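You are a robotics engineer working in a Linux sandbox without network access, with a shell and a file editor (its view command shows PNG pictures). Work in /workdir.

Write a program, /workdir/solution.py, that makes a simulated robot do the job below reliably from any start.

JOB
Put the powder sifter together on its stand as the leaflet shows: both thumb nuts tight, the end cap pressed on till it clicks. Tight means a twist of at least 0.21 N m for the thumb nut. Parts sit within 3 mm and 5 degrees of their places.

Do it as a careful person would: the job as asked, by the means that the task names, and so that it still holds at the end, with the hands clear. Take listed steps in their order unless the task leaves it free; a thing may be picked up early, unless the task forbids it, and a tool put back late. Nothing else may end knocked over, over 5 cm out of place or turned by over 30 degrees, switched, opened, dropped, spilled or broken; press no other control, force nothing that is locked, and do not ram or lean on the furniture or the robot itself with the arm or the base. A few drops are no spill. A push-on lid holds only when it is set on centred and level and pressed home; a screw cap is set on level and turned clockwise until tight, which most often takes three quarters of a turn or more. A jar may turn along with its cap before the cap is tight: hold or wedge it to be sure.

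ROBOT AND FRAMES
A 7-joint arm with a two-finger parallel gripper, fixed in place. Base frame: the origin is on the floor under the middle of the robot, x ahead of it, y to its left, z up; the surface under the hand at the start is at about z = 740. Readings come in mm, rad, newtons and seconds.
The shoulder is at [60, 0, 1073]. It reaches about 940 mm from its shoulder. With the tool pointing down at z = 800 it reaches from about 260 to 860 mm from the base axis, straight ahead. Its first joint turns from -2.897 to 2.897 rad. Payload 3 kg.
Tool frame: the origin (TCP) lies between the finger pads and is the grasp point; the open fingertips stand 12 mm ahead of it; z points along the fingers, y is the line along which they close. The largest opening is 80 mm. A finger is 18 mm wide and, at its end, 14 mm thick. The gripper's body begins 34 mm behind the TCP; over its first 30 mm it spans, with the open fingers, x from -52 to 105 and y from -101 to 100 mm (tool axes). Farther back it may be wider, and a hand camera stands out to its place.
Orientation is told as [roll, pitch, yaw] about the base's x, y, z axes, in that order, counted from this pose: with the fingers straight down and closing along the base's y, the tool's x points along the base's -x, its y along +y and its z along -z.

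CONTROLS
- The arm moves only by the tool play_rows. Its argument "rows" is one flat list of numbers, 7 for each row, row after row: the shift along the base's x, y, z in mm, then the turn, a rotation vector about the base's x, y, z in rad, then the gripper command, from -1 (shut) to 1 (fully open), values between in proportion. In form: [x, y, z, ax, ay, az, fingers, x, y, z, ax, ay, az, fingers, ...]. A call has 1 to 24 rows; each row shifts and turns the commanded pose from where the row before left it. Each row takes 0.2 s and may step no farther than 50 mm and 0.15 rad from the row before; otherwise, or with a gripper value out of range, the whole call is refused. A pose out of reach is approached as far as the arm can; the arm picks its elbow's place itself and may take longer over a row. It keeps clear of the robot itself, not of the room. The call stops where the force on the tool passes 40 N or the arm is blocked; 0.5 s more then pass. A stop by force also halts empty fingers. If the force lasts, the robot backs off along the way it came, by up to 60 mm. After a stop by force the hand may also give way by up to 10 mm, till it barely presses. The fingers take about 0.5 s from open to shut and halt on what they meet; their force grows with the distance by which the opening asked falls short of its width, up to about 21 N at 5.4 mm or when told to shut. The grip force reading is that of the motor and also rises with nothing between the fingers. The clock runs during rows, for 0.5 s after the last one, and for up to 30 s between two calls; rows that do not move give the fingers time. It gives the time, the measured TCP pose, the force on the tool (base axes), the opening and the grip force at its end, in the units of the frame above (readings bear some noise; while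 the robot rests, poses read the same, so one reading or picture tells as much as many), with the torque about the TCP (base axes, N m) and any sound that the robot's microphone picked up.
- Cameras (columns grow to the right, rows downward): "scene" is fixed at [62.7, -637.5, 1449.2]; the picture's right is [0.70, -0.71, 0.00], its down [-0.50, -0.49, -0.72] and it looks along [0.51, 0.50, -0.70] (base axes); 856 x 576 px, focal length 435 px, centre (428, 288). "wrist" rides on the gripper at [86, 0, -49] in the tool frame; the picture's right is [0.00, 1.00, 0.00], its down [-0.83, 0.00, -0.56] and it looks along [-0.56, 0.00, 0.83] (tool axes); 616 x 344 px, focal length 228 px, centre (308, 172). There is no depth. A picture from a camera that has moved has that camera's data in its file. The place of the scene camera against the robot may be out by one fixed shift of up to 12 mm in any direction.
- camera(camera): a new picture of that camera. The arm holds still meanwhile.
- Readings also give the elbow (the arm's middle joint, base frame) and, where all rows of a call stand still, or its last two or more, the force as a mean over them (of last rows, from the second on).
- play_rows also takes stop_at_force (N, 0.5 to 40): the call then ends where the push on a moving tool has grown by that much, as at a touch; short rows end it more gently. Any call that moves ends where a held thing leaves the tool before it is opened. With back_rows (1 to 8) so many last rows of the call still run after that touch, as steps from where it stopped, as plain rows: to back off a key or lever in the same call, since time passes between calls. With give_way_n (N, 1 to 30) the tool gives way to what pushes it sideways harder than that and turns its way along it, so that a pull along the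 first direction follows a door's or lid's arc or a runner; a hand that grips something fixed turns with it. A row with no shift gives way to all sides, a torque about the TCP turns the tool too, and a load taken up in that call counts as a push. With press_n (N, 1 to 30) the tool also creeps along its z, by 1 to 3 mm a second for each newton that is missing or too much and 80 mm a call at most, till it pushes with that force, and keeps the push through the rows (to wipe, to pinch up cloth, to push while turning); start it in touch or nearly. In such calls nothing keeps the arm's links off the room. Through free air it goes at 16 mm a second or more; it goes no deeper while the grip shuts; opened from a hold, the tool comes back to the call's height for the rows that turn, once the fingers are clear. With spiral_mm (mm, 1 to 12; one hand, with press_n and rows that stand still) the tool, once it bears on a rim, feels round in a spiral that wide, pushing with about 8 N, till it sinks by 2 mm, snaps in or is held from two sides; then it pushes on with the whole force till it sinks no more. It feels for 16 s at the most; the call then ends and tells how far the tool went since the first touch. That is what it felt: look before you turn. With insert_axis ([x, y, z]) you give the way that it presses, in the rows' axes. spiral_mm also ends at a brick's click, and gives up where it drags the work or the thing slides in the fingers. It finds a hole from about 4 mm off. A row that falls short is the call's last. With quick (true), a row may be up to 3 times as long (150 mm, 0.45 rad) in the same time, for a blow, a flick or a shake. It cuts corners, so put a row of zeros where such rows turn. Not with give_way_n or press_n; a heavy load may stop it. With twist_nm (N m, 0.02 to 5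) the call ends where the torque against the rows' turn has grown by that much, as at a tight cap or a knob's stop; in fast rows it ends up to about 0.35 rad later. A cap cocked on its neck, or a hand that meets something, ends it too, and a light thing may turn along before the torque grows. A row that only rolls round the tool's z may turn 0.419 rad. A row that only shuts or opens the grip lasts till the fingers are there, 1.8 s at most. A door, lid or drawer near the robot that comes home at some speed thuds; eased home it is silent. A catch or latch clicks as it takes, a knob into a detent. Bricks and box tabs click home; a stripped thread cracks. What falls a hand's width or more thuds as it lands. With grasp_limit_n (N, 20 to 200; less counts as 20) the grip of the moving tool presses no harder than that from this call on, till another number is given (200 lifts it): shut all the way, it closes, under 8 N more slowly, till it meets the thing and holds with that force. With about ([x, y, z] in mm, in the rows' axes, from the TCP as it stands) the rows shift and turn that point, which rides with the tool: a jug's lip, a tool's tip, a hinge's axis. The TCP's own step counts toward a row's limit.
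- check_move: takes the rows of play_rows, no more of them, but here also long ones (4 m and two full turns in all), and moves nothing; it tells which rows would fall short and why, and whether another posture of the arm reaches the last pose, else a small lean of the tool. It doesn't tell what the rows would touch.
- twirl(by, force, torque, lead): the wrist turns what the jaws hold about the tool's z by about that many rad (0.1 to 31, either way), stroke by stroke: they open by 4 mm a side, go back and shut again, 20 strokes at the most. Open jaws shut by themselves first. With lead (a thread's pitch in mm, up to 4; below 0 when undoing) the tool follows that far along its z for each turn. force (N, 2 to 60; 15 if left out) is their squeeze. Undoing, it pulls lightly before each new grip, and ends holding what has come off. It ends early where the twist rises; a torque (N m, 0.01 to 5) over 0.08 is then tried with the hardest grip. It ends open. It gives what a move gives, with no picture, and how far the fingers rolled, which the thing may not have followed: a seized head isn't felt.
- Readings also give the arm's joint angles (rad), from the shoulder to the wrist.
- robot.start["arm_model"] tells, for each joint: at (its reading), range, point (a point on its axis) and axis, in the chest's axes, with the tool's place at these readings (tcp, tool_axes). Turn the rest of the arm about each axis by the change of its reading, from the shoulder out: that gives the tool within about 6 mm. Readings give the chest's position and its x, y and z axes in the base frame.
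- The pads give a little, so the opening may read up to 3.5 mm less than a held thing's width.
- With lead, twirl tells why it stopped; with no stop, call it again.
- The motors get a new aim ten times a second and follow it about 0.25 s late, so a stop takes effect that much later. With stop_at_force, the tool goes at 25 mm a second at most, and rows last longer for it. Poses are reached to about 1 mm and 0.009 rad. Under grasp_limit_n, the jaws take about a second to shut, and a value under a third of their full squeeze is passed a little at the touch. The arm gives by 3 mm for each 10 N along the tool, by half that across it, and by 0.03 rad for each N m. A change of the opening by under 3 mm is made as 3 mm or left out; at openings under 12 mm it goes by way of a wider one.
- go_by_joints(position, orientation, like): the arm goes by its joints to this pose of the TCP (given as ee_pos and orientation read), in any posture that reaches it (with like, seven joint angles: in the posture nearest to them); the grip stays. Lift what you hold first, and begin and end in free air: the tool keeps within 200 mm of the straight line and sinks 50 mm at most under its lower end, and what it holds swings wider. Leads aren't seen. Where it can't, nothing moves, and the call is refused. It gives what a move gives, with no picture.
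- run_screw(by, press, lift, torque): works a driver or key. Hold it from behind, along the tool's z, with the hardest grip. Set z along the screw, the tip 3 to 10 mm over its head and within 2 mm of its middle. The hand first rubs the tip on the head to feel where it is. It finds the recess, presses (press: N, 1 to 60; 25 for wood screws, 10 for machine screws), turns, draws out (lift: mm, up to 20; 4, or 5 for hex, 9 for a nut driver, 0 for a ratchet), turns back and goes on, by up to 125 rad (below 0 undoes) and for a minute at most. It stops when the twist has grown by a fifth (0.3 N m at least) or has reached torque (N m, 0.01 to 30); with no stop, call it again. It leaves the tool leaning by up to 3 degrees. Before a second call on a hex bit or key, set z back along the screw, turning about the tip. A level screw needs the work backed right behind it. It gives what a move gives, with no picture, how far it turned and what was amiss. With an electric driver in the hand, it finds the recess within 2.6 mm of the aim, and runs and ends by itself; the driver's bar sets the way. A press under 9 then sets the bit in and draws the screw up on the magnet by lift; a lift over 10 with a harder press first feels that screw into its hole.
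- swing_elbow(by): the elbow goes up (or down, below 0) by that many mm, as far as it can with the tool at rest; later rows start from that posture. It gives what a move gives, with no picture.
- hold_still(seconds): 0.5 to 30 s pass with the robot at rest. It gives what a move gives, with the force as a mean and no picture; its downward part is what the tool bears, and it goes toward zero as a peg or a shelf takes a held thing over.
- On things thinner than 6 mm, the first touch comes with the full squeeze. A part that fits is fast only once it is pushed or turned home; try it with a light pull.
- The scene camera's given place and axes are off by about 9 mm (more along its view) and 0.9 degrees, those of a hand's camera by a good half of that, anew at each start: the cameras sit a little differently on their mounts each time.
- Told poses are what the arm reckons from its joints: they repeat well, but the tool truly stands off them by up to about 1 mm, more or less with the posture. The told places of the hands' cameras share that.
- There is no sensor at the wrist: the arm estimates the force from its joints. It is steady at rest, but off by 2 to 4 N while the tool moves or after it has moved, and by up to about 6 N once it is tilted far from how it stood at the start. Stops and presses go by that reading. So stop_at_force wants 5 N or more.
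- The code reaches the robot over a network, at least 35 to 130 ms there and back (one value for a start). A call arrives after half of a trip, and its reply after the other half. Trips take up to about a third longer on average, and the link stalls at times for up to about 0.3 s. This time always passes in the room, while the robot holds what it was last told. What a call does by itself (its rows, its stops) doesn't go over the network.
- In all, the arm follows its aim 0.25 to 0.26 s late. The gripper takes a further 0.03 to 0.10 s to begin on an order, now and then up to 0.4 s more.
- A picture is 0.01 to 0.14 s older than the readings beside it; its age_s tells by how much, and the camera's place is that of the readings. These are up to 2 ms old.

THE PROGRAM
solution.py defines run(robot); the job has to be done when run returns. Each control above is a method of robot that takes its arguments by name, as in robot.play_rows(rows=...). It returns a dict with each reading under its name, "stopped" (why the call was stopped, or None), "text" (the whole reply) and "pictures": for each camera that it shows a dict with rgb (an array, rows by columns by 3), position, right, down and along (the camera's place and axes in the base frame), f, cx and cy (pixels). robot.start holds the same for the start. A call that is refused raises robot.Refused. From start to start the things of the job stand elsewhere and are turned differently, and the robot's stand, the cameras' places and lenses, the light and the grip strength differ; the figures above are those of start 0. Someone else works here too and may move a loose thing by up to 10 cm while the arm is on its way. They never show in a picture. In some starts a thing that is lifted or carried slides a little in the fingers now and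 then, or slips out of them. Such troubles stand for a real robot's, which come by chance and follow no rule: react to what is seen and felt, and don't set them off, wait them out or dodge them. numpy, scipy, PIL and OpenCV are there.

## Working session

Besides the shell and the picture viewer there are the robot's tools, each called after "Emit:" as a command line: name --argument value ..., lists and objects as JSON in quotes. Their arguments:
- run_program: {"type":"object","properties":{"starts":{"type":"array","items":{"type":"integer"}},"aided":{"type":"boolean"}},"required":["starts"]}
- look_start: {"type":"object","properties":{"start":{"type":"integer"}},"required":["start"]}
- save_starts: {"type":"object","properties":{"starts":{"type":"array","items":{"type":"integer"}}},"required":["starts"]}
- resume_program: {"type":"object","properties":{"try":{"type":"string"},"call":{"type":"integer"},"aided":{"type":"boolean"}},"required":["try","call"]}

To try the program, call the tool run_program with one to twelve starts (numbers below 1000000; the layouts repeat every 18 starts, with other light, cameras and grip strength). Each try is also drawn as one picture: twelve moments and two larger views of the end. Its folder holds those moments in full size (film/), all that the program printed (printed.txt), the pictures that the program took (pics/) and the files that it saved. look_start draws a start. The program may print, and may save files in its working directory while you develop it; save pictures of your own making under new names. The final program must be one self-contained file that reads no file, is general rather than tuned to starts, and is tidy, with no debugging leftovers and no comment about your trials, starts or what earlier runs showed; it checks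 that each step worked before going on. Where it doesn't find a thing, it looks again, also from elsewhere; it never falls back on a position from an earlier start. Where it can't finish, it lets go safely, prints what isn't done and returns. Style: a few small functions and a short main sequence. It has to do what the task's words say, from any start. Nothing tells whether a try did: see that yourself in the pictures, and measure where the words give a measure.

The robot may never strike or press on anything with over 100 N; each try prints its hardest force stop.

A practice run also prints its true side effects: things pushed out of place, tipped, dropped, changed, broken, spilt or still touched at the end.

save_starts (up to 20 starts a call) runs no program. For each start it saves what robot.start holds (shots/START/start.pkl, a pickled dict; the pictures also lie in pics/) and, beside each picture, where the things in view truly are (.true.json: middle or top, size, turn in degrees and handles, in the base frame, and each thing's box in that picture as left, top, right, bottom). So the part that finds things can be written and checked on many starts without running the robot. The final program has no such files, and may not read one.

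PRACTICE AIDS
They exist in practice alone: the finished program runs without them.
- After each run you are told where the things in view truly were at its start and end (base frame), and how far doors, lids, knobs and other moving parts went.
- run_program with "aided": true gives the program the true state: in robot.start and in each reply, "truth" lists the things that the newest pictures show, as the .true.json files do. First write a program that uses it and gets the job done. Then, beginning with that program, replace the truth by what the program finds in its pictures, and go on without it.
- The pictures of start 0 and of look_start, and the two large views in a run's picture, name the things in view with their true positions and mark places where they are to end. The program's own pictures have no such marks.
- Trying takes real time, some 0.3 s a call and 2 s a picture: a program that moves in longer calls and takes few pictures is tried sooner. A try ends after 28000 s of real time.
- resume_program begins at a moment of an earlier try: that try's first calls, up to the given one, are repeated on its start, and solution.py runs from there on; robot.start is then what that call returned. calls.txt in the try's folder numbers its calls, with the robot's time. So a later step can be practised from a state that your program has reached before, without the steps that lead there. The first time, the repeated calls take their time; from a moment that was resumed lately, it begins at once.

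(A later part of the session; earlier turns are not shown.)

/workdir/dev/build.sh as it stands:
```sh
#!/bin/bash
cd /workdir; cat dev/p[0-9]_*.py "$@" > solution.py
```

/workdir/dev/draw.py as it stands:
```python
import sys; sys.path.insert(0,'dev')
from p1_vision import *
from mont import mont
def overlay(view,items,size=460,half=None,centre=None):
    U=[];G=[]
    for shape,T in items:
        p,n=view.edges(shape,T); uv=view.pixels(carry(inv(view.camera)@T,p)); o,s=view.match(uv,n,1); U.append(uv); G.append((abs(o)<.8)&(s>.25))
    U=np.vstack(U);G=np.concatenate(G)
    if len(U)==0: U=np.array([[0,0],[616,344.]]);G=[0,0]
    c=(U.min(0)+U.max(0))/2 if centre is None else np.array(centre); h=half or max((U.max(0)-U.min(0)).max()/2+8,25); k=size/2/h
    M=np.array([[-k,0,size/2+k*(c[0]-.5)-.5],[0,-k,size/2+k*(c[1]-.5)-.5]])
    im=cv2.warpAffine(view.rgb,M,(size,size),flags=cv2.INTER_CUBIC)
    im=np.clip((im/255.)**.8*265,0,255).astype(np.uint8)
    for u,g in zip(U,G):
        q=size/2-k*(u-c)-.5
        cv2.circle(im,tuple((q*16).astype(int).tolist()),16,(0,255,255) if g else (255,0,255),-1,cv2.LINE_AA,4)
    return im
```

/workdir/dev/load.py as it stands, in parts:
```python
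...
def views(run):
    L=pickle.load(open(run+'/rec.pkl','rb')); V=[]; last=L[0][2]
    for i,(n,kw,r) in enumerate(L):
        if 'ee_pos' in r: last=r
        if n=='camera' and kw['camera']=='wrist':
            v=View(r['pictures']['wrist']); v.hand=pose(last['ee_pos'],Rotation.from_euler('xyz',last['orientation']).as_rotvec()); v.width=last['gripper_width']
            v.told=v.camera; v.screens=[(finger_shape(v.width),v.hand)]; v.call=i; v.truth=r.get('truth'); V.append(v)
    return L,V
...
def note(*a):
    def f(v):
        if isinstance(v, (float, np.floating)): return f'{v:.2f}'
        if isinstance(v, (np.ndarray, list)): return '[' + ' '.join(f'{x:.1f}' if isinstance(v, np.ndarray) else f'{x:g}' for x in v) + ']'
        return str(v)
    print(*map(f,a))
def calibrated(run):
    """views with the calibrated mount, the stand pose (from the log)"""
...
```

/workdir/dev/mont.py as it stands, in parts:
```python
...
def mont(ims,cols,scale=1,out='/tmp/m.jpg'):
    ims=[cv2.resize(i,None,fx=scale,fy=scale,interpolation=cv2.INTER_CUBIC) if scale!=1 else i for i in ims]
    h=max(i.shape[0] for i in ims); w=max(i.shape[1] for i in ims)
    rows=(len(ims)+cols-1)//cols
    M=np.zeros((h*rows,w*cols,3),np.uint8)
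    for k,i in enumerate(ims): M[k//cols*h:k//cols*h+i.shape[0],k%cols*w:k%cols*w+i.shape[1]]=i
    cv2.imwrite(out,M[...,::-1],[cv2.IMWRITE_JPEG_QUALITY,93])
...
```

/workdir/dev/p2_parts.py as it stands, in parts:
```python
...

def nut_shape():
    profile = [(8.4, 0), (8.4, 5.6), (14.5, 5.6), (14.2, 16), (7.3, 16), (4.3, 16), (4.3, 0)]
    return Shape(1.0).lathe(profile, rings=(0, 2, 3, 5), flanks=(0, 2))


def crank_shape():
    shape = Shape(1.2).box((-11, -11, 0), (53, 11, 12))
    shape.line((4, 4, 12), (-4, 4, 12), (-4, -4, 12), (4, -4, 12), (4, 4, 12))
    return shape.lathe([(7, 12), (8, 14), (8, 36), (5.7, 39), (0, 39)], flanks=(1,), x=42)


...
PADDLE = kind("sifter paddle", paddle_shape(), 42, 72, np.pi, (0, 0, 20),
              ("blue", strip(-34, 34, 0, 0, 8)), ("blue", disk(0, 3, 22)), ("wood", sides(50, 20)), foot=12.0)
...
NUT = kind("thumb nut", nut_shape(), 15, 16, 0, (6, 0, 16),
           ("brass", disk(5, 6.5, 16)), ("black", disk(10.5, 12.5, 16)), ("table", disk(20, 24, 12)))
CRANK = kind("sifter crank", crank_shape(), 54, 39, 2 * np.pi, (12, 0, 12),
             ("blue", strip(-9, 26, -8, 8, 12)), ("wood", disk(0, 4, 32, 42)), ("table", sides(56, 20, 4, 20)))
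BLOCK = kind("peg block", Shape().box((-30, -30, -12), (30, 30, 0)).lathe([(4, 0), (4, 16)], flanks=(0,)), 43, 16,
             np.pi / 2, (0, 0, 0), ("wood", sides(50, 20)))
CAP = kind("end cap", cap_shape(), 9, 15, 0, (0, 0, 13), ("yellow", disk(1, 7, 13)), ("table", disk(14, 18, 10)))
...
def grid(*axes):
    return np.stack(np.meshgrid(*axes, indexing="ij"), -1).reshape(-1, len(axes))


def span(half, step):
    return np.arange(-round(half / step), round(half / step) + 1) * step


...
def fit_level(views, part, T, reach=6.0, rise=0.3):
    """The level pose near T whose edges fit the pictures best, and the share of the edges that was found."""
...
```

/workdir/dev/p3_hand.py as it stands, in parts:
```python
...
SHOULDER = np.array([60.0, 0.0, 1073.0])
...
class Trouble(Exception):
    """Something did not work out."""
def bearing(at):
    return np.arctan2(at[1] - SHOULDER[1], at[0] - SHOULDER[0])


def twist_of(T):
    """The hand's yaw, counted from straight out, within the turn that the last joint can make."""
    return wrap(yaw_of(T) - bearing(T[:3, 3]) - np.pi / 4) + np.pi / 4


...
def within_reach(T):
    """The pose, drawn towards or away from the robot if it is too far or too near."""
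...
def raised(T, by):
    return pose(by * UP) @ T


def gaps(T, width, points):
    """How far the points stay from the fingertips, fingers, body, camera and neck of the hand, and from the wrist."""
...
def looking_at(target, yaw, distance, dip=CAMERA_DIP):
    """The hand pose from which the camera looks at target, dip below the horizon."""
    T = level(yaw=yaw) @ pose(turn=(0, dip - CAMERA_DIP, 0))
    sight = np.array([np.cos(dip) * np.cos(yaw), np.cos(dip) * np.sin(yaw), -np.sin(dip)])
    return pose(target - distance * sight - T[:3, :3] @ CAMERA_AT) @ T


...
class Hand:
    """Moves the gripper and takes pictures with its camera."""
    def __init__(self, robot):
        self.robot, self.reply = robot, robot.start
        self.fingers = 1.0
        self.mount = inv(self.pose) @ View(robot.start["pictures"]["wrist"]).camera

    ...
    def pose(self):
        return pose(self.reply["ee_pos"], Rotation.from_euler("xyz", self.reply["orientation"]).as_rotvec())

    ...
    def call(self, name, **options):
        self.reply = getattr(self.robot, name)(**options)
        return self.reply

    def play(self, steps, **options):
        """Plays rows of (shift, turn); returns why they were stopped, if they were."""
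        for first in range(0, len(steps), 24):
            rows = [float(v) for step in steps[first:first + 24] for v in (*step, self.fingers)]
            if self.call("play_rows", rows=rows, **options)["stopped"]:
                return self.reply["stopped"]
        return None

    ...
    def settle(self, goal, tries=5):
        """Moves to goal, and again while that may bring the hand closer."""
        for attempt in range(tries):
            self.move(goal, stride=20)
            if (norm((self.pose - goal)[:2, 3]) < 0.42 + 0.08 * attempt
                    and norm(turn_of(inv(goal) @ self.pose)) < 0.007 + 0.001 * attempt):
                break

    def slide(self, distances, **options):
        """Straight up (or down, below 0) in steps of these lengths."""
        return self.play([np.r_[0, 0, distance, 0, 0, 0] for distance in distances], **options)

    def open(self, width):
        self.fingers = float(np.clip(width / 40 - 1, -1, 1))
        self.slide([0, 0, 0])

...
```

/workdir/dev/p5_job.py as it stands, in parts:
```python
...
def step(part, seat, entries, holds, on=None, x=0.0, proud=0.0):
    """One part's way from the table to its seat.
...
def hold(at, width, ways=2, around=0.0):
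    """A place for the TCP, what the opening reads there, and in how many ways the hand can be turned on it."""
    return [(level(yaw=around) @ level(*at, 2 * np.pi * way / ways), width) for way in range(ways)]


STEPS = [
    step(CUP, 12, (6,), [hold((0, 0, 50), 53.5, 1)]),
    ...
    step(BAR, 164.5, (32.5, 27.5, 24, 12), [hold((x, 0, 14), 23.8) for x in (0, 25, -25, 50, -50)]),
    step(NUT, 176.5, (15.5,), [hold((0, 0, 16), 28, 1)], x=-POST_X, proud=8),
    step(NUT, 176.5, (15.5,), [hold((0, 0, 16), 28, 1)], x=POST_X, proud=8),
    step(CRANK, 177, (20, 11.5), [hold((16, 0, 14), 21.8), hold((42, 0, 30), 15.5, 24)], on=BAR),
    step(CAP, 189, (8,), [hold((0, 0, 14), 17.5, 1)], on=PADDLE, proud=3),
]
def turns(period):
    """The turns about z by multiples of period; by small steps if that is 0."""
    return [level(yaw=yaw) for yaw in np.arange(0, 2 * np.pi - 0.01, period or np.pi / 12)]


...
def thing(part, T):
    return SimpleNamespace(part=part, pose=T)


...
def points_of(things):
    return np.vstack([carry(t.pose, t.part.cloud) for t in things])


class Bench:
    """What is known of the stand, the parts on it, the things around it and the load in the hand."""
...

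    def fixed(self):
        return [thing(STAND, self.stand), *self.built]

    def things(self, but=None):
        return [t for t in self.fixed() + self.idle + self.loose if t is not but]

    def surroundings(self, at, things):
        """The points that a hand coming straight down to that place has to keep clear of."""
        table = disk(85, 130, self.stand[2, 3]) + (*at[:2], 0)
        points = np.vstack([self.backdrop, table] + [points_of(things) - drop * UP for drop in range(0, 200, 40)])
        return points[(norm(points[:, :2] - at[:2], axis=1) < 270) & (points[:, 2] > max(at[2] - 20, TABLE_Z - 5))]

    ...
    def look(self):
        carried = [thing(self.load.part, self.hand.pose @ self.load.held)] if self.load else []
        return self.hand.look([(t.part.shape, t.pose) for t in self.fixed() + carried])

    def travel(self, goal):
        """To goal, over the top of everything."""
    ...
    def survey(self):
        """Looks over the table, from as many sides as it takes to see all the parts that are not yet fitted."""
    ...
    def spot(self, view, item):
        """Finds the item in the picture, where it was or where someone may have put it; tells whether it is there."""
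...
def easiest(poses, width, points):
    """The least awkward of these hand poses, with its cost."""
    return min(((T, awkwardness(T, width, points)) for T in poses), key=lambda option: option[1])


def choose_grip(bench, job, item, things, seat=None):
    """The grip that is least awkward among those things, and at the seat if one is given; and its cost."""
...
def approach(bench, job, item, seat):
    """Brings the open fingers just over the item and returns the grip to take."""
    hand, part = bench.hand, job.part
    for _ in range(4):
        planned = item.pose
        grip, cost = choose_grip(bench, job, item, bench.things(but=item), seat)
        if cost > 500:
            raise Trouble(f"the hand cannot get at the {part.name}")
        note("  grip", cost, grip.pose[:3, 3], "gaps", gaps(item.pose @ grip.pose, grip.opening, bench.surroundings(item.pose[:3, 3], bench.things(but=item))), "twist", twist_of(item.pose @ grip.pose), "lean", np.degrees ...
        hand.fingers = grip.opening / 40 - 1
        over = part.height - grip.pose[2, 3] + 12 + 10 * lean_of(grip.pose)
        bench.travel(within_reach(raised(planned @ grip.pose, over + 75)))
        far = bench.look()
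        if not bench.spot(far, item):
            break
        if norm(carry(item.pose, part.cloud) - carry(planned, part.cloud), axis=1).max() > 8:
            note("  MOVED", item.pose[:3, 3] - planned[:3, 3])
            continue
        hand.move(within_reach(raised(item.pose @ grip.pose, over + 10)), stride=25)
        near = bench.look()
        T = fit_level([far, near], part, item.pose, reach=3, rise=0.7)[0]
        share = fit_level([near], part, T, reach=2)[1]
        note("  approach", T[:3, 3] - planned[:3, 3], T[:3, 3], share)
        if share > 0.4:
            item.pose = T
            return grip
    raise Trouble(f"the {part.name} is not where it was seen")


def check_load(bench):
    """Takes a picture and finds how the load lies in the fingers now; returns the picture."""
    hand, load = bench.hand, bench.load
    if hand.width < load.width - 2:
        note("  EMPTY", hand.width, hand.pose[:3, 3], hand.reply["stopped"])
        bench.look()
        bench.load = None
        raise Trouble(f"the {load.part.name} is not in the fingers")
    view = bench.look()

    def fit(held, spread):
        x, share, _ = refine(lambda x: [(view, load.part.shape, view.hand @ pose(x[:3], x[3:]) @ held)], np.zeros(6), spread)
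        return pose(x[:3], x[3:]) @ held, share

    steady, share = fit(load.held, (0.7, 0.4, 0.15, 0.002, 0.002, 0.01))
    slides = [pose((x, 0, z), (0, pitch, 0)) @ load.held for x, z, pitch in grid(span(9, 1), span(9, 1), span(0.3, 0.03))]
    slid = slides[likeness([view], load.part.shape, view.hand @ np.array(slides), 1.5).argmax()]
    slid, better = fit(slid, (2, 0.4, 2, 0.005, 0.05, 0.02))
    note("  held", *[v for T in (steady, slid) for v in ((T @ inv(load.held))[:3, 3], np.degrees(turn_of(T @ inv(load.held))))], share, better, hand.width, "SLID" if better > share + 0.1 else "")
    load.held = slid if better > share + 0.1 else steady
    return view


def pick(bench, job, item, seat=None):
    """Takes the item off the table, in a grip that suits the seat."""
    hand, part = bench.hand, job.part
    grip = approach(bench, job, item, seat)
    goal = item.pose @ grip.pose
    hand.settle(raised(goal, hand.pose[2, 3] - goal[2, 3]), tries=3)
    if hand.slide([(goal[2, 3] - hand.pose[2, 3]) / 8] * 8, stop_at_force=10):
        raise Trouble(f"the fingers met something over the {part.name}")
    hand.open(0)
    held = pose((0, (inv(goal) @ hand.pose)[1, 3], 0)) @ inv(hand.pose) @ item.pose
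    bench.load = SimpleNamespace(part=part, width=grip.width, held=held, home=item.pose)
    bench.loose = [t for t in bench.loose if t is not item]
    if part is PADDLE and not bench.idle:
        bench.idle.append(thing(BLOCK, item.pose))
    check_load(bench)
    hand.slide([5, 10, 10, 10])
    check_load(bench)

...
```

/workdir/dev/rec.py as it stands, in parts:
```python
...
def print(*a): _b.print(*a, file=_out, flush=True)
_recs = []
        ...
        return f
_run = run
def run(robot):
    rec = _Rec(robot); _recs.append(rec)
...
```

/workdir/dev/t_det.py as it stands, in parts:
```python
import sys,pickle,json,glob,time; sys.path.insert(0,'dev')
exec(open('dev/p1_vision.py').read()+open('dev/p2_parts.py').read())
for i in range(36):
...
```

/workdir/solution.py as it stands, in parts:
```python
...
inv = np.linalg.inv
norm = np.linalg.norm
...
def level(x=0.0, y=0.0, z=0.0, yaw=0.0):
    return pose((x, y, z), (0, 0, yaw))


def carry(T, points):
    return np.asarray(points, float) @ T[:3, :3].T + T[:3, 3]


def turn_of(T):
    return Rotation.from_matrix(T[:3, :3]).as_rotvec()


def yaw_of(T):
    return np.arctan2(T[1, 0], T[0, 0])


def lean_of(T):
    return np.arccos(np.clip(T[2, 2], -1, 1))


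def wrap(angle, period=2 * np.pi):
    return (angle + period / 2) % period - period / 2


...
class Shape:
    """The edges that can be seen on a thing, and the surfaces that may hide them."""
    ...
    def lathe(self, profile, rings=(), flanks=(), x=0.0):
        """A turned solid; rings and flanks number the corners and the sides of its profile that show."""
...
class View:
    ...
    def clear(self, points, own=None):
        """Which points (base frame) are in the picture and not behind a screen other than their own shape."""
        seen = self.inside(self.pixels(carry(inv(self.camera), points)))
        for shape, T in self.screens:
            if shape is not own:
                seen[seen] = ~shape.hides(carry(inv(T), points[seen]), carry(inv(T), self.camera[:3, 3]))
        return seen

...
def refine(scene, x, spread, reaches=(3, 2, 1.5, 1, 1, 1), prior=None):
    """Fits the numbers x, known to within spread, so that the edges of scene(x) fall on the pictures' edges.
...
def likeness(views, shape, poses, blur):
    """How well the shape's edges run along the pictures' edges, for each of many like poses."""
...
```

View /tmp/m.jpg

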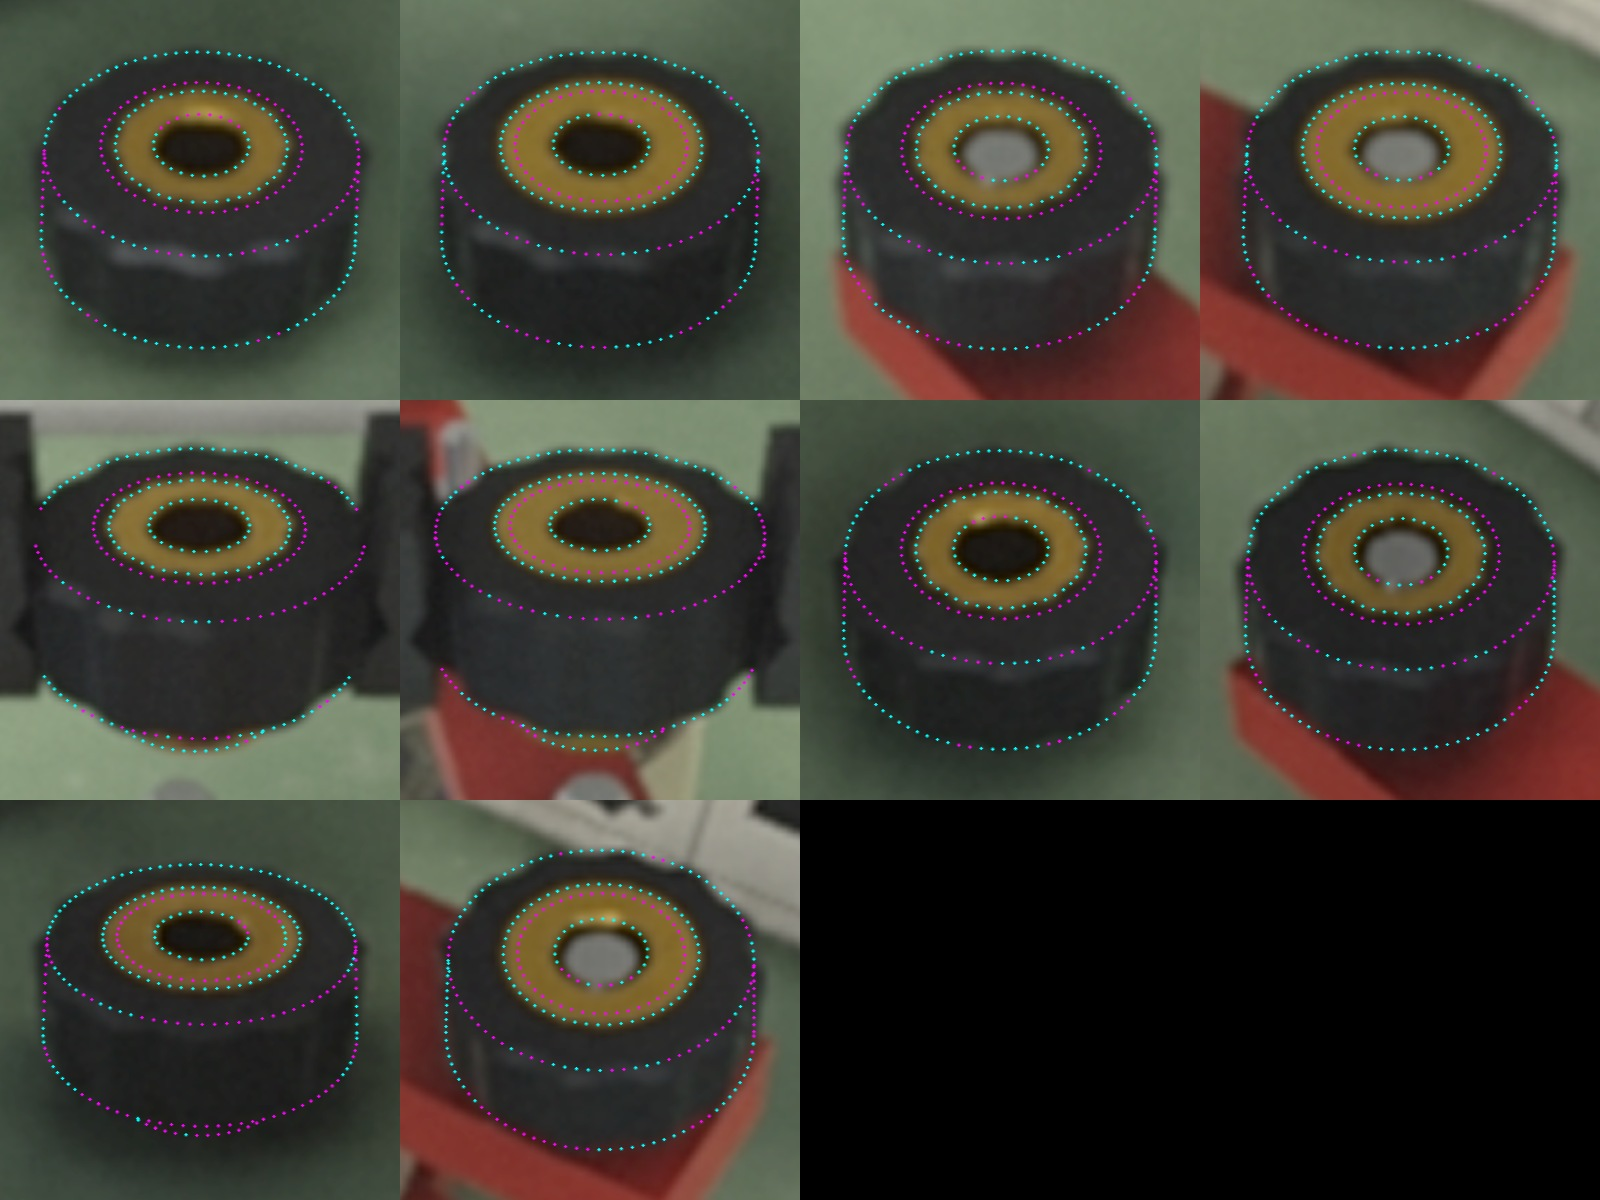

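```bash
cd /workdir && sed -n 15,32p runs/013_start54/log.txt | cut -c1-170; grep "held" runs/013_start54/log.txt | sed -n '4,60p' | cut -c1-140; cat > /tmp/a.py <<'EOF'
exec(open('/workdir/dev/load.py').read())
L,D,stand=calibrated('runs/013_start54')
for i in range(50,60):
    n,kw,r=L[i]; print(i,n,len(kw.get('rows',[]))//7,r.get('clock'),r.get('ee_pos'),r.get('gripper_width'),r.get('stopped'),r.get('heard'))
ims=[]
for c in D:
    if 50<=c<=58 or c in (194,196,198,290,292,294,311,313,315,317):
        im=np.ascontiguousarray(D[c].rgb[::-1,::-1][:260,108:508]); cv2.putText(im,str(c),(5,20),0,0.7,(255,255,0),2); ims.append(im)
mont(ims,4)
EOF
python /tmp/a.py
```

```text
 44 hopper cradle
 44   grip 4.90 [0.0 41.8 14.0] gaps [12.9 21.9 47.9 47.9 76.1 56.1] twist 0.66 lean 0.00 stretch 687.47
 48   approach [-0.3 0.0 0.0] [791.4 -118.4 740.1] 0.92
 54   held [0.0 -0.3 -0.1] [-0.1 0.1 -0.1] [0.1 -0.3 -0.1] [-0.0 0.1 -0.0] 0.91 0.92 10.40 
 55   EMPTY 0.00 [810.1 -155.5 789.8] stopped in row 4: the held thing left the tool; the commanded pose is now the measured one
 56 TROUBLE the hopper cradle is not in the fingers
 77 survey 9 bar[ 567. -615.]0.96 crank[ 464. -528.]0.93 disc[ 316. -410.]0.89 cradle[ 793. -119.]0.87 cap[ 424. -452.]0.81 hopper[616. -90.]0.77 nut[ 413. -362.]0.72 pad
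 77   grip 4.87 [0.0 41.8 14.0] gaps [12.6 21.9 47.9 47.9 78.4 55.3] twist 0.63 lean 0.00 stretch 688.01
 81   approach [-1.0 0.0 -0.1] [792.3 -119.1 740.0] 0.92
 85   held [0.1 -0.3 -0.1] [-0.0 0.0 0.1] [0.1 -0.3 -0.2] [0.0 0.0 0.1] 0.89 0.90 10.40 
 87   held [-0.0 -0.0 -0.1] [0.0 0.0 -0.0] [0.1 -0.0 -0.3] [0.2 0.1 -0.0] 0.90 0.91 10.40 
 87   seating 7.19 [62.4 62.6 47.4 13.7 39.6 96.3] 1.30
 89   held [0.0 0.2 -0.2] [-0.0 -0.1 -0.1] [0.0 0.2 -0.3] [0.0 -0.2 -0.1] 0.80 0.80 10.40 
 89   drift [-0.4 -0.2 -0.3] -0.19 0.72
 94   lowered [-0.3 -0.2 91.2] [-0.3 0.3 -0.7] [0.4 0.7 -0.5] stopped in row 23: the force on the tool changed b
 95   held [0.0 -0.1 0.3] [0.5 -0.1 0.2] [0.0 -0.1 0.1] [0.7 -0.0 0.1] 0.83 0.83 10.60 
 98   drift [-0.3 -0.0 -0.2] 0.03 0.47
 98   rests [-0.5 0.1 -0.3] -0.25 0.79
 41   held [0.0 -0.0 -0.0] [-0.0 0.0 -0.0] [0.0 -0.0 -0.0] [0.0 0.0 0.0] 0.79 0.80 54.00 
 54   held [0.0 -0.3 -0.1] [-0.1 0.1 -0.1] [0.1 -0.3 -0.1] [-0.0 0.1 -0.0] 0.91 0.92 10.40 
 55   EMPTY 0.00 [810.1 -155.5 789.8] stopped in row 4: the held thing left the tool; the commanded pose is now the measured one
 85   held [0.1 -0.3 -0.1] [-0.0 0.0 0.1] [0.1 -0.3 -0.2] [0.0 0.0 0.1] 0.89 0.90 10.40 
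 87   held [-0.0 -0.0 -0.1] [0.0 0.0 -0.0] [0.1 -0.0 -0.3] [0.2 0.1 -0.0] 0.90 0.91 10.40 
 89   held [0.0 0.2 -0.2] [-0.0 -0.1 -0.1] [0.0 0.2 -0.3] [0.0 -0.2 -0.1] 0.80 0.80 10.40 
 95   held [0.0 -0.1 0.3] [0.5 -0.1 0.2] [0.0 -0.1 0.1] [0.7 -0.0 0.1] 0.83 0.83 10.60 
108   held [-0.2 1.2 -0.2] [0.1 -0.1 -0.1] [-0.0 1.1 -0.4] [0.2 0.0 -0.0] 0.72 0.87 3.40 SLID
110   held [0.0 0.1 0.0] [0.1 -0.0 0.0] [0.0 0.1 0.1] [0.2 -0.1 0.0] 0.88 0.89 3.40 
112   held [-0.0 -0.0 0.0] [0.2 0.1 -0.0] [-0.1 -0.0 0.1] [0.3 0.1 -0.0] 0.87 0.88 3.40 
117   held [-0.0 0.0 0.1] [-0.0 0.0 -0.0] [-0.0 0.0 0.1] [-0.0 0.1 -0.0] 0.83 0.84 3.40 
130   held [-0.3 0.3 0.0] [0.1 -0.0 0.0] [-0.4 0.2 0.0] [0.2 -0.2 0.0] 0.84 0.85 7.60 
132   held [0.0 0.0 0.0] [0.0 -0.0 0.0] [-0.0 -0.0 0.0] [0.1 -0.1 0.0] 0.77 0.79 7.60 
134   held [0.1 -0.0 -0.1] [0.1 0.0 0.0] [0.2 -0.1 -0.2] [0.1 0.1 0.0] 0.85 0.86 7.60 
138   held [-0.0 -0.0 0.0] [0.1 0.0 0.0] [0.0 -0.1 0.0] [0.2 0.1 -0.0] 0.87 0.85 7.60 
151   held [0.1 -0.1 -0.1] [-0.0 -0.0 0.2] [-0.9 0.1 0.1] [-0.1 -1.1 0.5] 0.83 0.89 9.00 
153   held [-0.1 0.1 0.0] [0.0 0.0 0.0] [-0.8 0.1 -0.0] [-0.1 -0.9 0.3] 0.78 0.83 9.00 
155   held [0.0 -0.0 -0.1] [0.0 0.0 -0.1] [0.2 -0.1 -0.5] [-0.0 -0.2 -0.0] 0.77 0.77 9.00 
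160   held [0.2 -0.1 -0.1] [0.0 -0.0 -0.1] [0.7 0.1 -0.7] [0.2 -0.4 0.1] 0.71 0.80 9.00 
173   held [0.0 0.1 0.0] [-0.0 -0.0 0.1] [0.0 0.1 0.1] [-0.0 -0.0 0.1] 0.96 0.97 23.50 
175   held [0.1 0.1 -0.2] [0.0 -0.1 0.1] [0.2 0.1 -0.3] [0.0 -0.3 0.1] 0.95 0.95 23.50 
178   held [-0.1 -0.1 0.0] [0.0 0.1 -0.1] [-0.1 -0.1 0.0] [0.0 0.3 -0.1] 0.96 0.96 23.50 
182   held [-0.0 -0.0 -0.1] [0.0 0.1 -0.1] [-0.0 -0.0 -0.2] [-0.0 0.4 -0.1] 0.93 0.93 23.50 
194   held [0.6 -0.1 -0.0] [0.0 0.0 0.0] [1.6 -0.1 -0.5] [0.0 1.2 -0.0] 0.46 0.60 27.70 SLID
196   held [0.0 0.0 -0.0] [0.0 0.0 -0.0] [0.2 -0.0 -0.1] [0.0 0.3 -0.0] 0.69 0.71 27.70 
198   held [-0.9 -0.3 -0.0] [-0.0 -0.0 -0.0] [1.0 0.2 -3.2] [-0.0 0.9 0.1] 0.11 0.74 27.40 SLID
201   held [0.1 -0.0 0.0] [-0.0 -0.0 0.0] [-0.2 -0.0 0.2] [-0.0 0.2 0.0] 0.73 0.72 27.40 
203   held [-0.1 0.0 0.0] [-0.0 -0.0 0.0] [-0.5 0.0 0.3] [-0.0 0.1 0.0] 0.75 0.71 27.40 
206   held [0.1 0.0 0.0] [-0.0 -0.0 0.0] [0.1 0.0 -0.0] [-0.0 -0.3 0.0] 0.73 0.72 27.40 
241   held [0.0 0.2 -0.1] [0.0 0.1 -0.0] [7.3 -0.0 -4.6] [-0.0 6.8 0.0] 0.48 0.28 27.70 
243   held [0.2 -0.1 -0.1] [-0.0 0.1 0.1] [0.8 -0.1 -0.5] [-0.1 1.0 0.3] 0.68 0.73 27.70 
245   held [0.2 0.2 -0.1] [0.0 0.1 -0.1] [1.4 0.1 -1.1] [0.0 1.2 -0.1] 0.62 0.83 27.70 SLID
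250   held [-0.0 -0.1 0.0] [0.0 -0.0 -0.0] [0.3 -0.1 -0.2] [-0.0 -0.2 -0.1] 0.83 0.80 27.70 
252   held [0.0 0.1 -0.0] [0.0 0.0 -0.0] [0.1 0.0 -0.1] [0.0 -0.0 -0.1] 0.82 0.83 27.70 
256   held [-0.2 -0.0 -0.1] [0.0 0.1 -0.0] [1.0 -0.1 -0.7] [-0.0 1.1 0.1] 0.70 0.75 27.70 
292   held [0.4 0.1 0.2] [0.0 0.1 0.1] [-0.3 0.0 2.1] [0.2 -3.8 0.1] 0.82 0.81 21.30 
294   held [0.1 0.1 -0.1] [0.0 -0.0 0.2] [1.0 0.1 -1.7] [-0.3 0.7 0.2] 0.71 0.89 21.30 SLID
297   held [-0.3 -0.0 0.1] [0.0 0.1 -0.3] [-1.2 0.1 0.8] [0.1 1.1 0.2] 0.81 0.79 21.30 
302   held [-0.5 0.1 -0.0] [0.0 -0.0 0.2] [-1.5 -0.1 3.4] [0.3 -4.4 0.3] 0.71 0.74 21.30 
313   held [-0.4 0.1 0.1] [-0.0 -0.0 0.0] [-1.3 0.1 0.6] [0.0 -1.4 -0.0] 0.84 0.87 17.10 
315   held [-0.1 -0.0 0.1] [0.0 0.0 0.0] [1.3 -0.1 -1.2] [0.0 2.2 -0.0] 0.74 0.96 17.10 SLID
317   held [-0.0 -0.1 -0.0] [0.0 0.0 -0.0] [-2.7 0.1 2.1] [0.0 -2.6 -0.0] 0.86 0.87 17.10 
321   held [-0.0 0.1 0.0] [0.0 -0.0 -0.0] [-2.6 0.1 2.0] [0.0 -2.8 -0.0] 0.68 0.73 17.10 
50 play_rows 1 121.0 [810.3, -156.6, 775.5] 30.2 None None
51 play_rows 1 121.8 [810.4, -155.7, 774.5] 30.2 None None
52 play_rows 8 124.0 [810.0, -155.5, 754.4] 30.2 None None
53 play_rows 3 125.4 [810.0, -155.4, 754.6] 10.4 None None
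54 camera 0 None None None None None
55 play_rows 4 127.3 [810.1, -155.5, 789.8] 0.0 stopped in row 4: the held thing left the tool; the commanded pose is now the measured one None
56 camera 0 None None None None None
57 play_rows 3 128.7 [810.2, -155.4, 789.9] 10.1 None None
58 play_rows 3 129.9 [809.8, -155.4, 848.7] 10.1 None None
59 play_rows 19 134.3 [776.1, -58.8, 1050.5] 79.8 None None
```

View /tmp/m.jpg

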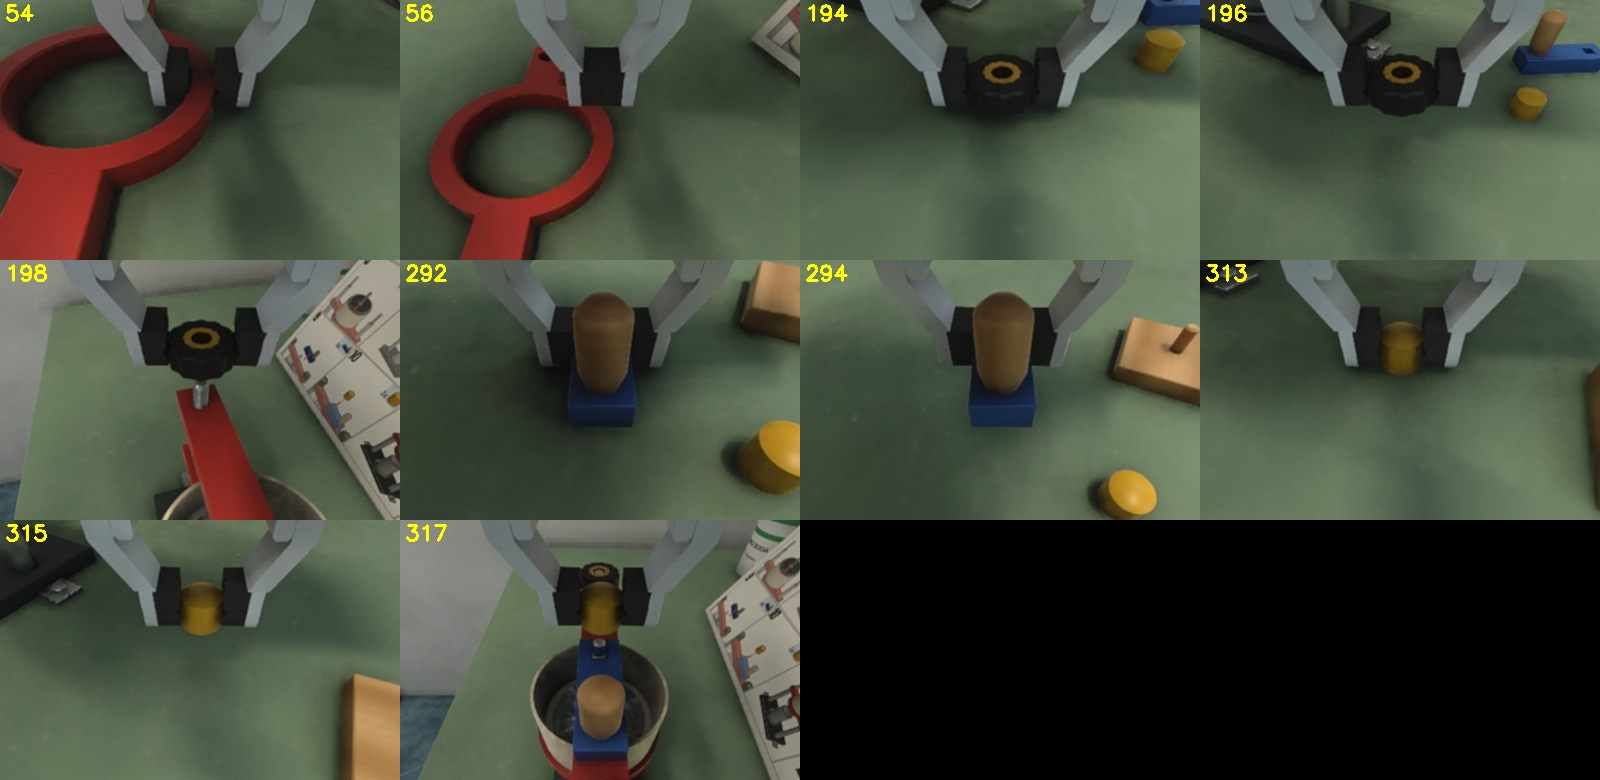

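```bash
cd /workdir && python - <<'EOF'
p='dev/p2_parts.py'; s=open(p).read()
old=s[s.index('def nut_shape():'):s.index('def crank_shape():')]
s=s.replace(old,'''def nut_shape():
    profile = [(8.5, 0), (8.5, 6.1), (14.4, 6.1), (13.6, 15.8), (8.7, 16), (7.4, 16), (4.1, 16), (4.1, 0)]
    return Shape(1.0).lathe(profile, rings=(0, 2, 3, 4, 5, 6), flanks=(0, 2))


''')
open(p,'w').write(s)

p='dev/p3_hand.py'; s=open(p).read()
s=s.replace("        self.fingers = 1.0\n","        self.fingers, self.sounds = 1.0, \"\"\n")
s=s.replace("""        self.reply = getattr(self.robot, name)(**options)
""","""        self.reply = getattr(self.robot, name)(**options)
        self.sounds += str(self.reply.get("heard", ""))
""")
open(p,'w').write(s)

p='dev/p5_job.py'; s=open(p).read()
s=s.replace("step(CAP, 189, (8,), [hold((0, 0, 14), 17.5, 1)], on=PADDLE, proud=3)","step(CAP, 190.6, (6.5,), [hold((0, 0, 14), 17, 1)], on=PADDLE, proud=1)")
s=s.replace("[hold((0, 0, 16), 28, 1)]","[hold((0, 0, 16), 27.8, 1)]")
a=s.index('def check_load(bench):')
s=s[:a]+'''def check_load(bench):
    """Takes a picture and finds how the load lies in the fingers now; returns the picture."""
    hand, load = bench.hand, bench.load
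    if not bench.holding():
        note("  EMPTY", hand.width, hand.pose[:3, 3], hand.reply["stopped"])
        raise Trouble(f"the {load.part.name} is not in the fingers")
    view = bench.look()

    def moved(x):
        return pose(x[:3] + x[6] * view.hand[2, :3], x[3:6]) @ load.taken

    def fit(x, sink, tip):
        spread = (0.25, 0.6, 0.15, 0.003, tip, 0.01, sink)
        x, share, _ = refine(lambda x: [(view, load.part.shape, view.hand @ moved(x))], x, spread, prior=np.zeros(7))
        return moved(x), share

    load.held, share = fit(np.zeros(7), 0.01, 0.002)
    slides = grid([0], [0], [0], [0], span(0.4, 0.02), [0], span(14, 0.5))
    likely = likeness([view], load.part.shape, view.hand @ np.array([moved(x) for x in slides]), 1.5)
    slid, better = fit(slides[(likely - 0.1 * np.abs(slides[:, 4])).argmax()], 5, 0.006)
    note("  held", *[v for T in (load.held, slid) for v in ((T @ inv(load.taken))[:3, 3], np.degrees(turn_of(T @ inv(load.taken))))], share, better, hand.width, "SLID" if better > share + 0.1 else "")
    if better > share + 0.1:
        load.held = load.taken = slid
    view.held = load.held
    return view


def pick(bench, job, item, seat=None):
    """Takes the item off the table, in a grip that suits the seat."""
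    hand, part = bench.hand, job.part
    grip = approach(bench, job, item, seat)
    goal = item.pose @ grip.pose
    hand.settle(raised(goal, hand.pose[2, 3] - goal[2, 3]), tries=3)
    if hand.slide([(goal[2, 3] - hand.pose[2, 3]) / 8] * 8, stop_at_force=10):
        raise Trouble(f"the fingers met something over the {part.name}")
    hand.open(0)
    held = pose((0, (inv(goal) @ hand.pose)[1, 3], 0)) @ inv(hand.pose) @ item.pose
    bench.load = SimpleNamespace(part=part, width=grip.width, taken=held, held=held, home=item.pose)
    bench.loose = [t for t in bench.loose if t is not item]
    if part is PADDLE and not bench.idle:
        bench.idle.append(thing(BLOCK, item.pose))
    hand.slide([5, 10, 10, 10])
    check_load(bench)


# ---------------------------------------------------------------- seating

# Offsets that are tried in turn when a part does not go in.
NUDGES = [(0, 0), (0, 0), (1, 0), (-1, 0), (0, 1), (0, -1), (1.4, 1.4), (-1.4, -1.4), (1.4, -1.4), (-1.4, 1.4)]


def sight_stand_shift(bench, view):
    """The shift by which the picture shows the stand, and all on it, off its known place."""
    def shifted(x):
        return bench.stand @ level(*x) @ inv(bench.stand)

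    x, share, _ = refine(lambda x: [(view, t.part.shape, shifted(x) @ t.pose) for t in bench.fixed()],
                         np.zeros(4), (1, 1, 0.3, 0.003))
    note("  drift", x[:3], np.degrees(x[3]), share)
    return shifted(x)


def sight_seat_shift(bench, job, view):
    """The same for the seat of a part, which follows the part that it is centred on."""
    shift = sight_stand_shift(bench, view)
    for base in (t for t in bench.built if t.part is job.on):
        x, share, _ = refine(lambda x: [(view, base.part.shape, level(*x) @ shift @ base.pose)], np.zeros(2), (0.5, 0.5))
        off = (level(*x) @ shift @ base.pose - shift @ bench.stand @ job.seat)[:2, 3]
        note("  base", x, share, bench.stand[:2, :2].T @ off)
        shift = level(*off) @ shift
    return shift


def lower(hand, height, entries):
    """Lets the hand down by a little more than height, slowly past the entries, till it meets something."""
    steps = []
    while height > -3:
        steps.append(-1.0 if any(-2.5 < height - entry < 3 for entry in entries) else -2.5)
        height += steps[-1]
    return hand.slide(steps, stop_at_force=6)


def put(bench, places, entries, proud=0.0, sight=lambda view: np.eye(4)):
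    """Carries the load to the handiest of these poses, lets it down and lets go; returns the pose."""
    hand, load = bench.hand, bench.load
    points = bench.surroundings(places[0][:3, 3], bench.things())
    goal, cost = easiest([T @ inv(load.held) for T in places], load.width + 10, points)
    note("  seating", cost, gaps(goal, load.width + 10, points), twist_of(goal))
    if cost > 500:
        raise Trouble(f"the {load.part.name} cannot be put in place in this grip")
    planned, height, hint = goal @ load.held, entries[0], np.zeros(3)
    bench.travel(raised(goal, height + 16))
    for nudge in NUDGES:
        place = sight(check_load(bench)) @ planned
        hand.settle(place @ pose(hint + (*nudge, height + 4)) @ inv(load.held))
        before = inv(place) @ hand.pose @ load.held
        stopped = lower(hand, before[2, 3], (*entries, proud))
        note("  lowered", before[:3, 3], (inv(place) @ hand.pose @ load.held)[:3, 3], hand.force, (stopped or "no stop")[:50])
        check_load(bench)
        off = inv(place) @ hand.pose @ load.held
        if off[2, 3] < proud + 2.5 and norm(off[:2, 3]) < 3 and lean_of(off) < 0.06:
            hand.open(load.width + 10)
            bench.load = None
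            return place
        note("  BLOCKED", off[:3, 3], np.degrees(lean_of(off)))
        guided = (off - before)[:3, 3] * (1, 1, 0)
        if norm(guided) > 0.7:
            hint = np.clip(off[:3, 3] * (1, 1, 0) + 0.5 * guided, -2.5, 2.5)
        height = min(off[2, 3] + load.part.radius * lean_of(off), entries[0] + 3)
        hand.slide([2, 3, 3])
    raise Trouble(f"the {load.part.name} does not go into its place")


def tighten(hand, job, seat):
    """Runs the nut down its stud, then turns it on with the hardest grip till the twist is well over the mark."""
    hand.open(42)
    hand.settle(level(*seat[:2, 3], seat[2, 3] + job.proud + job.part.height + 2, yaw_of(hand.pose)))
    note("  over", hand.pose[:3, 3] - seat[:3, 3])
    for _ in range(4):
        reply = hand.call("twirl", by=31, torque=TIGHT, lead=1.25)
        note("  twirl", reply["fingers rolled"], reply["strokes"], reply["stopped"], hand.pose[:3, 3] - seat[:3, 3], reply["orientation"])
        if reply["stopped"]:
            break
    for _ in range(3):
        hand.settle(level(*seat[:2, 3], seat[2, 3] + job.part.height + 1, bearing(seat[:3, 3]) + 1.2))
        hand.open(0)
        twists, widths = [hand.reply["wrist_torque"][2]], []
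        while len(twists) < 15 and max(twists) - twists[0] < 2.4 * TIGHT:
            hand.play([np.r_[0, 0, 0, 0, 0, -0.06]])
            twists.append(hand.reply["wrist_torque"][2])
            widths.append(hand.width)
        note("  twists", twists, widths, hand.reply["grip_force"])
        hand.open(42)
        rest = (twists[0] + hand.reply["wrist_torque"][2]) / 2
        note("  rest", hand.reply["wrist_torque"][2], max(twists) - rest)
        if max(twists) - rest > 1.4 * TIGHT:
            return
    raise Trouble("a thumb nut does not get tight")


def press(hand, job, seat):
    """Presses the cap home with the shut fingertips, harder and harder till it has clicked."""
    hand.slide([5, 10, 10])
    hand.open(0)
    hand.settle(level(*seat[:2, 3], seat[2, 3] + job.proud + job.part.height + 18, yaw_of(hand.pose)))
    note("  touch", hand.sounds, hand.slide([-1.5] * 10, stop_at_force=6), hand.pose[:3, 3] - seat[:3, 3], hand.force)
    for force in (14, 20, 25, 30):
        hand.slide([0] * 4, press_n=force)
        note("  press", force, hand.pose[:3, 3] - seat[:3, 3], hand.force, hand.sounds)
        if "snap" in hand.sounds or "click" in hand.sounds:
            break
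    else:
        raise Trouble("the end cap does not click")
    hand.slide([3, 5])
    hand.open(60)


def confirm(bench, job, seat):
    """Draws the hand back and checks in a picture, from another side if need be, that the part sits in its place."""
    hand = bench.hand
    hand.slide([5, 10, 15])
    for swing in (None, 1.2, 0.0):
        if swing is not None:
            bench.travel(within_reach(looking_at(seat[:3, 3], bearing(seat[:3, 3]) + swing, 220)))
        view = bench.look()
        shift = sight_stand_shift(bench, view)
        T, share = fit_level([view], job.part, seat, reach=3, rise=0.7)
        off = inv(shift @ bench.stand @ job.seat) @ T
        turned = wrap(yaw_of(off), job.part.period) if job.part.period else 0.0
        note("  rests", off[:3, 3], np.degrees(turned), share)
        if share > 0.4 and norm(off[:3, 3]) < 3 and abs(turned) < np.radians(4):
            bench.built.append(thing(job.part, inv(shift) @ T))
            return
    raise Trouble(f"the {job.part.name} does not sit in its place")


# ---------------------------------------------------------------- the job

def set_down(bench, places):
    """Stands the load on the table, or the paddle on its peg, at the handiest of these poses."""
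    part = bench.load.part
    bench.loose.append(thing(part, put(bench, places, (16,))))
    bench.hand.slide([5, 10, 20])


def clear_spot(bench):
    """Poses at the roomiest of some handy spots beside the stand."""
    spots = carry(bench.stand, grid(np.r_[-400:-199:25, 200:401:25], span(100, 25), [0]))
    spots = spots[np.abs(norm((spots - SHOULDER)[:, :2], axis=1) - 550) < 130]
    room = norm(spots[:, None, :2] - points_of(bench.things())[::3, :2], axis=2).min(1)
    return [pose(spots[room.argmax()]) @ turn for turn in turns(0)]


def make_room(bench):
    """Moves parts to a clear spot while that is easy, if they would be hard to fit from where they lie."""
    for index, job in list(enumerate(STEPS))[len(bench.built):]:
        earlier = STEPS[len(bench.built):index]
        for item in [t for t in bench.loose if t.part is job.part and t.part is not PADDLE]:
            others = [t for t in bench.loose if t is not item and all(t.part is not e.part for e in earlier)]
            then = bench.fixed() + bench.idle + others + [thing(e.part, bench.stand @ e.seat) for e in earlier]
            cost = choose_grip(bench, job, item, then, bench.stand @ job.seat)[1]
            if cost > 170 and choose_grip(bench, job, item, bench.things(but=item))[1] < min(cost - 80, 170 if earlier else 500):
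                note("MAKE ROOM", job.part.name, cost)
                pick(bench, job, item)
                set_down(bench, clear_spot(bench))


def let_go(bench):
    """Puts the load back where it came from, or else down where the hand is, and lifts the open hand clear."""
    hand = bench.hand
    if bench.holding():
        hand.slide([5, 10, 20])
        try:
            set_down(bench, [bench.load.home])
        except Trouble:
            if bench.holding():
                lower(hand, (hand.pose @ bench.load.held)[2, 3] - bench.stand[2, 3], ())
    bench.load = None
    hand.open(hand.width + 10)
    hand.slide([10, 20, 30])


def seat_part(bench, job):
    """Brings a part to its seat, and tries again after a fresh look round if something goes amiss."""
    seat = bench.stand @ job.seat
    for attempts_left in range(5, -1, -1):
        try:
            if attempts_left < 5 or not bench.built:
                make_room(bench)
            item = next((t for t in bench.loose if t.part is job.part), None)
            if item is None:
                raise Trouble(f"the {job.part.name} is not to be seen")
            pick(bench, job, item, seat)
            bench.hand.sounds = ""
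            return put(bench, [seat @ turn for turn in turns(job.part.period)], job.entries, job.proud,
                       lambda view: sight_seat_shift(bench, job, view))
        except Trouble as trouble:
            note("TROUBLE", trouble)
            if not attempts_left:
                raise
            let_go(bench)
            bench.survey()


def run(robot):
    bench = None
    try:
        bench = Bench(Hand(robot))
        for job in STEPS:
            note(job.part.name)
            seat = seat_part(bench, job)
            if job.part is NUT:
                tighten(bench.hand, job, seat)
            if job.part is CAP:
                press(bench.hand, job, seat)
            confirm(bench, job, seat)
        bench.hand.slide([30, 30, 30])
        print("The sifter is put together.")
    except (Trouble, robot.Refused) as trouble:
        left = [job.part.name for job in STEPS[len(bench.built) if bench else 0:]]
        print(f"Stopped: {trouble}. Not done: {', '.join(left)}.")
        if bench:
            let_go(bench)
'''
s=s.replace('''    def fixed(self):''','''    def holding(self):
        return self.load is not None and self.hand.width > self.load.width - 2

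    def fixed(self):''')
s=s.replace('''STEPS = [''','''TIGHT = 0.21  # N m

STEPS = [''')
s=s.replace('''        if not bench.spot(far, item):
            break
''','''        if not bench.spot(far, item):
            break
        for other in bench.loose:
            if other is not item and norm((other.pose - item.pose)[:2, 3]) < 200:
                was = other.pose
                bench.spot(far, other)
                if norm((other.pose - was)[:2, 3]) > 8: note("  NEIGHBOUR MOVED", other.part.name, (other.pose - was)[:2, 3])
''')
open(p,'w').write(s)

p='dev/rec.py'; s=open(p).read()
s=s.replace('''_run = run
''','''_check_load = check_load
def check_load(bench):
    view = _check_load(bench); r = _recs[0].log[-1][2]; part = bench.load.part
    c = carry(view.hand @ bench.load.held, [(21 if part is CRANK else 0, 0, part.height / 2)])[0]
    ts = [t for t in r.get('truth') or [] if t['name'] == part.name]
    if ts:
        t = min(ts, key=lambda t: norm(t['centre'] - c)); note("    true-est (hand)", view.hand[:3, :3].T @ (t['centre'] - c), 'tilt', t.get('tilt'), 'est', np.degrees(lean_of(view.hand @ bench.load.held)))
    return view
_run = run
''')
open(p,'w').write(s)
EOF
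sed -i '/    view.held = load.held/d' dev/p5_job.py
dev/build.sh dev/rec.py; python -m pyflakes solution.py 2>&1 | head; cat > /tmp/a.py <<'EOF'
exec(open('/workdir/dev/load.py').read())
L,D,stand=calibrated('runs/013_start53')
for i in range(207,216):
    n,kw,r=L[i]; print(i,n,np.round(np.reshape(kw.get('rows',[]),(-1,7)).sum(0),2),r.get('clock'),r.get('ee_pos'),r.get('gripper_width'),r.get('ft_force'))
EOF
python /tmp/a.py
```

```text
python3.13: No module named pyflakes
207 play_rows [  0.    0.  -23.5   0.    0.    0.  -16. ] 337.1 [480.6, 250.6, 940.8] 27.6 [-0.1, -0.5, 0.8]
208 camera [0. 0. 0. 0. 0. 0. 0.] None None None None
209 play_rows [ 0.    0.    0.    0.    0.    0.   -0.15] 338.7 [481.1, 249.8, 940.9] 37.6 [-1.4, 0.6, -0.2]
210 play_rows [0.   0.   0.   0.   0.   0.   0.15] 339.9 [481.0, 249.8, 940.9] 41.5 [-1.6, 0.5, -0.2]
211 play_rows [ 0.22  0.92  0.16 -0.02 -0.01 -0.    0.05] 340.6 [481.2, 251.5, 940.6] 41.5 [-1.0, 1.5, -0.2]
212 play_rows [ 0.02 -0.78  0.46 -0.    0.    0.    0.05] 341.4 [481.8, 250.5, 942.0] 41.5 [0.8, 2.1, -1.1]
213 play_rows [-0.58  0.22 -0.94 -0.    0.    0.    0.05] 342.2 [481.1, 250.2, 940.3] 41.5 [0.1, 1.3, -1.6]
214 twirl [0. 0. 0. 0. 0. 0. 0.] 404.8 [480.5, 250.6, 935.4] 42.8 [-1.3, 1.2, 1.4]
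215 twirl [0. 0. 0. 0. 0. 0. 0.] 453.4 [480.5, 250.5, 932.5] 43.6 [0.7, 2.2, 0.5]
```

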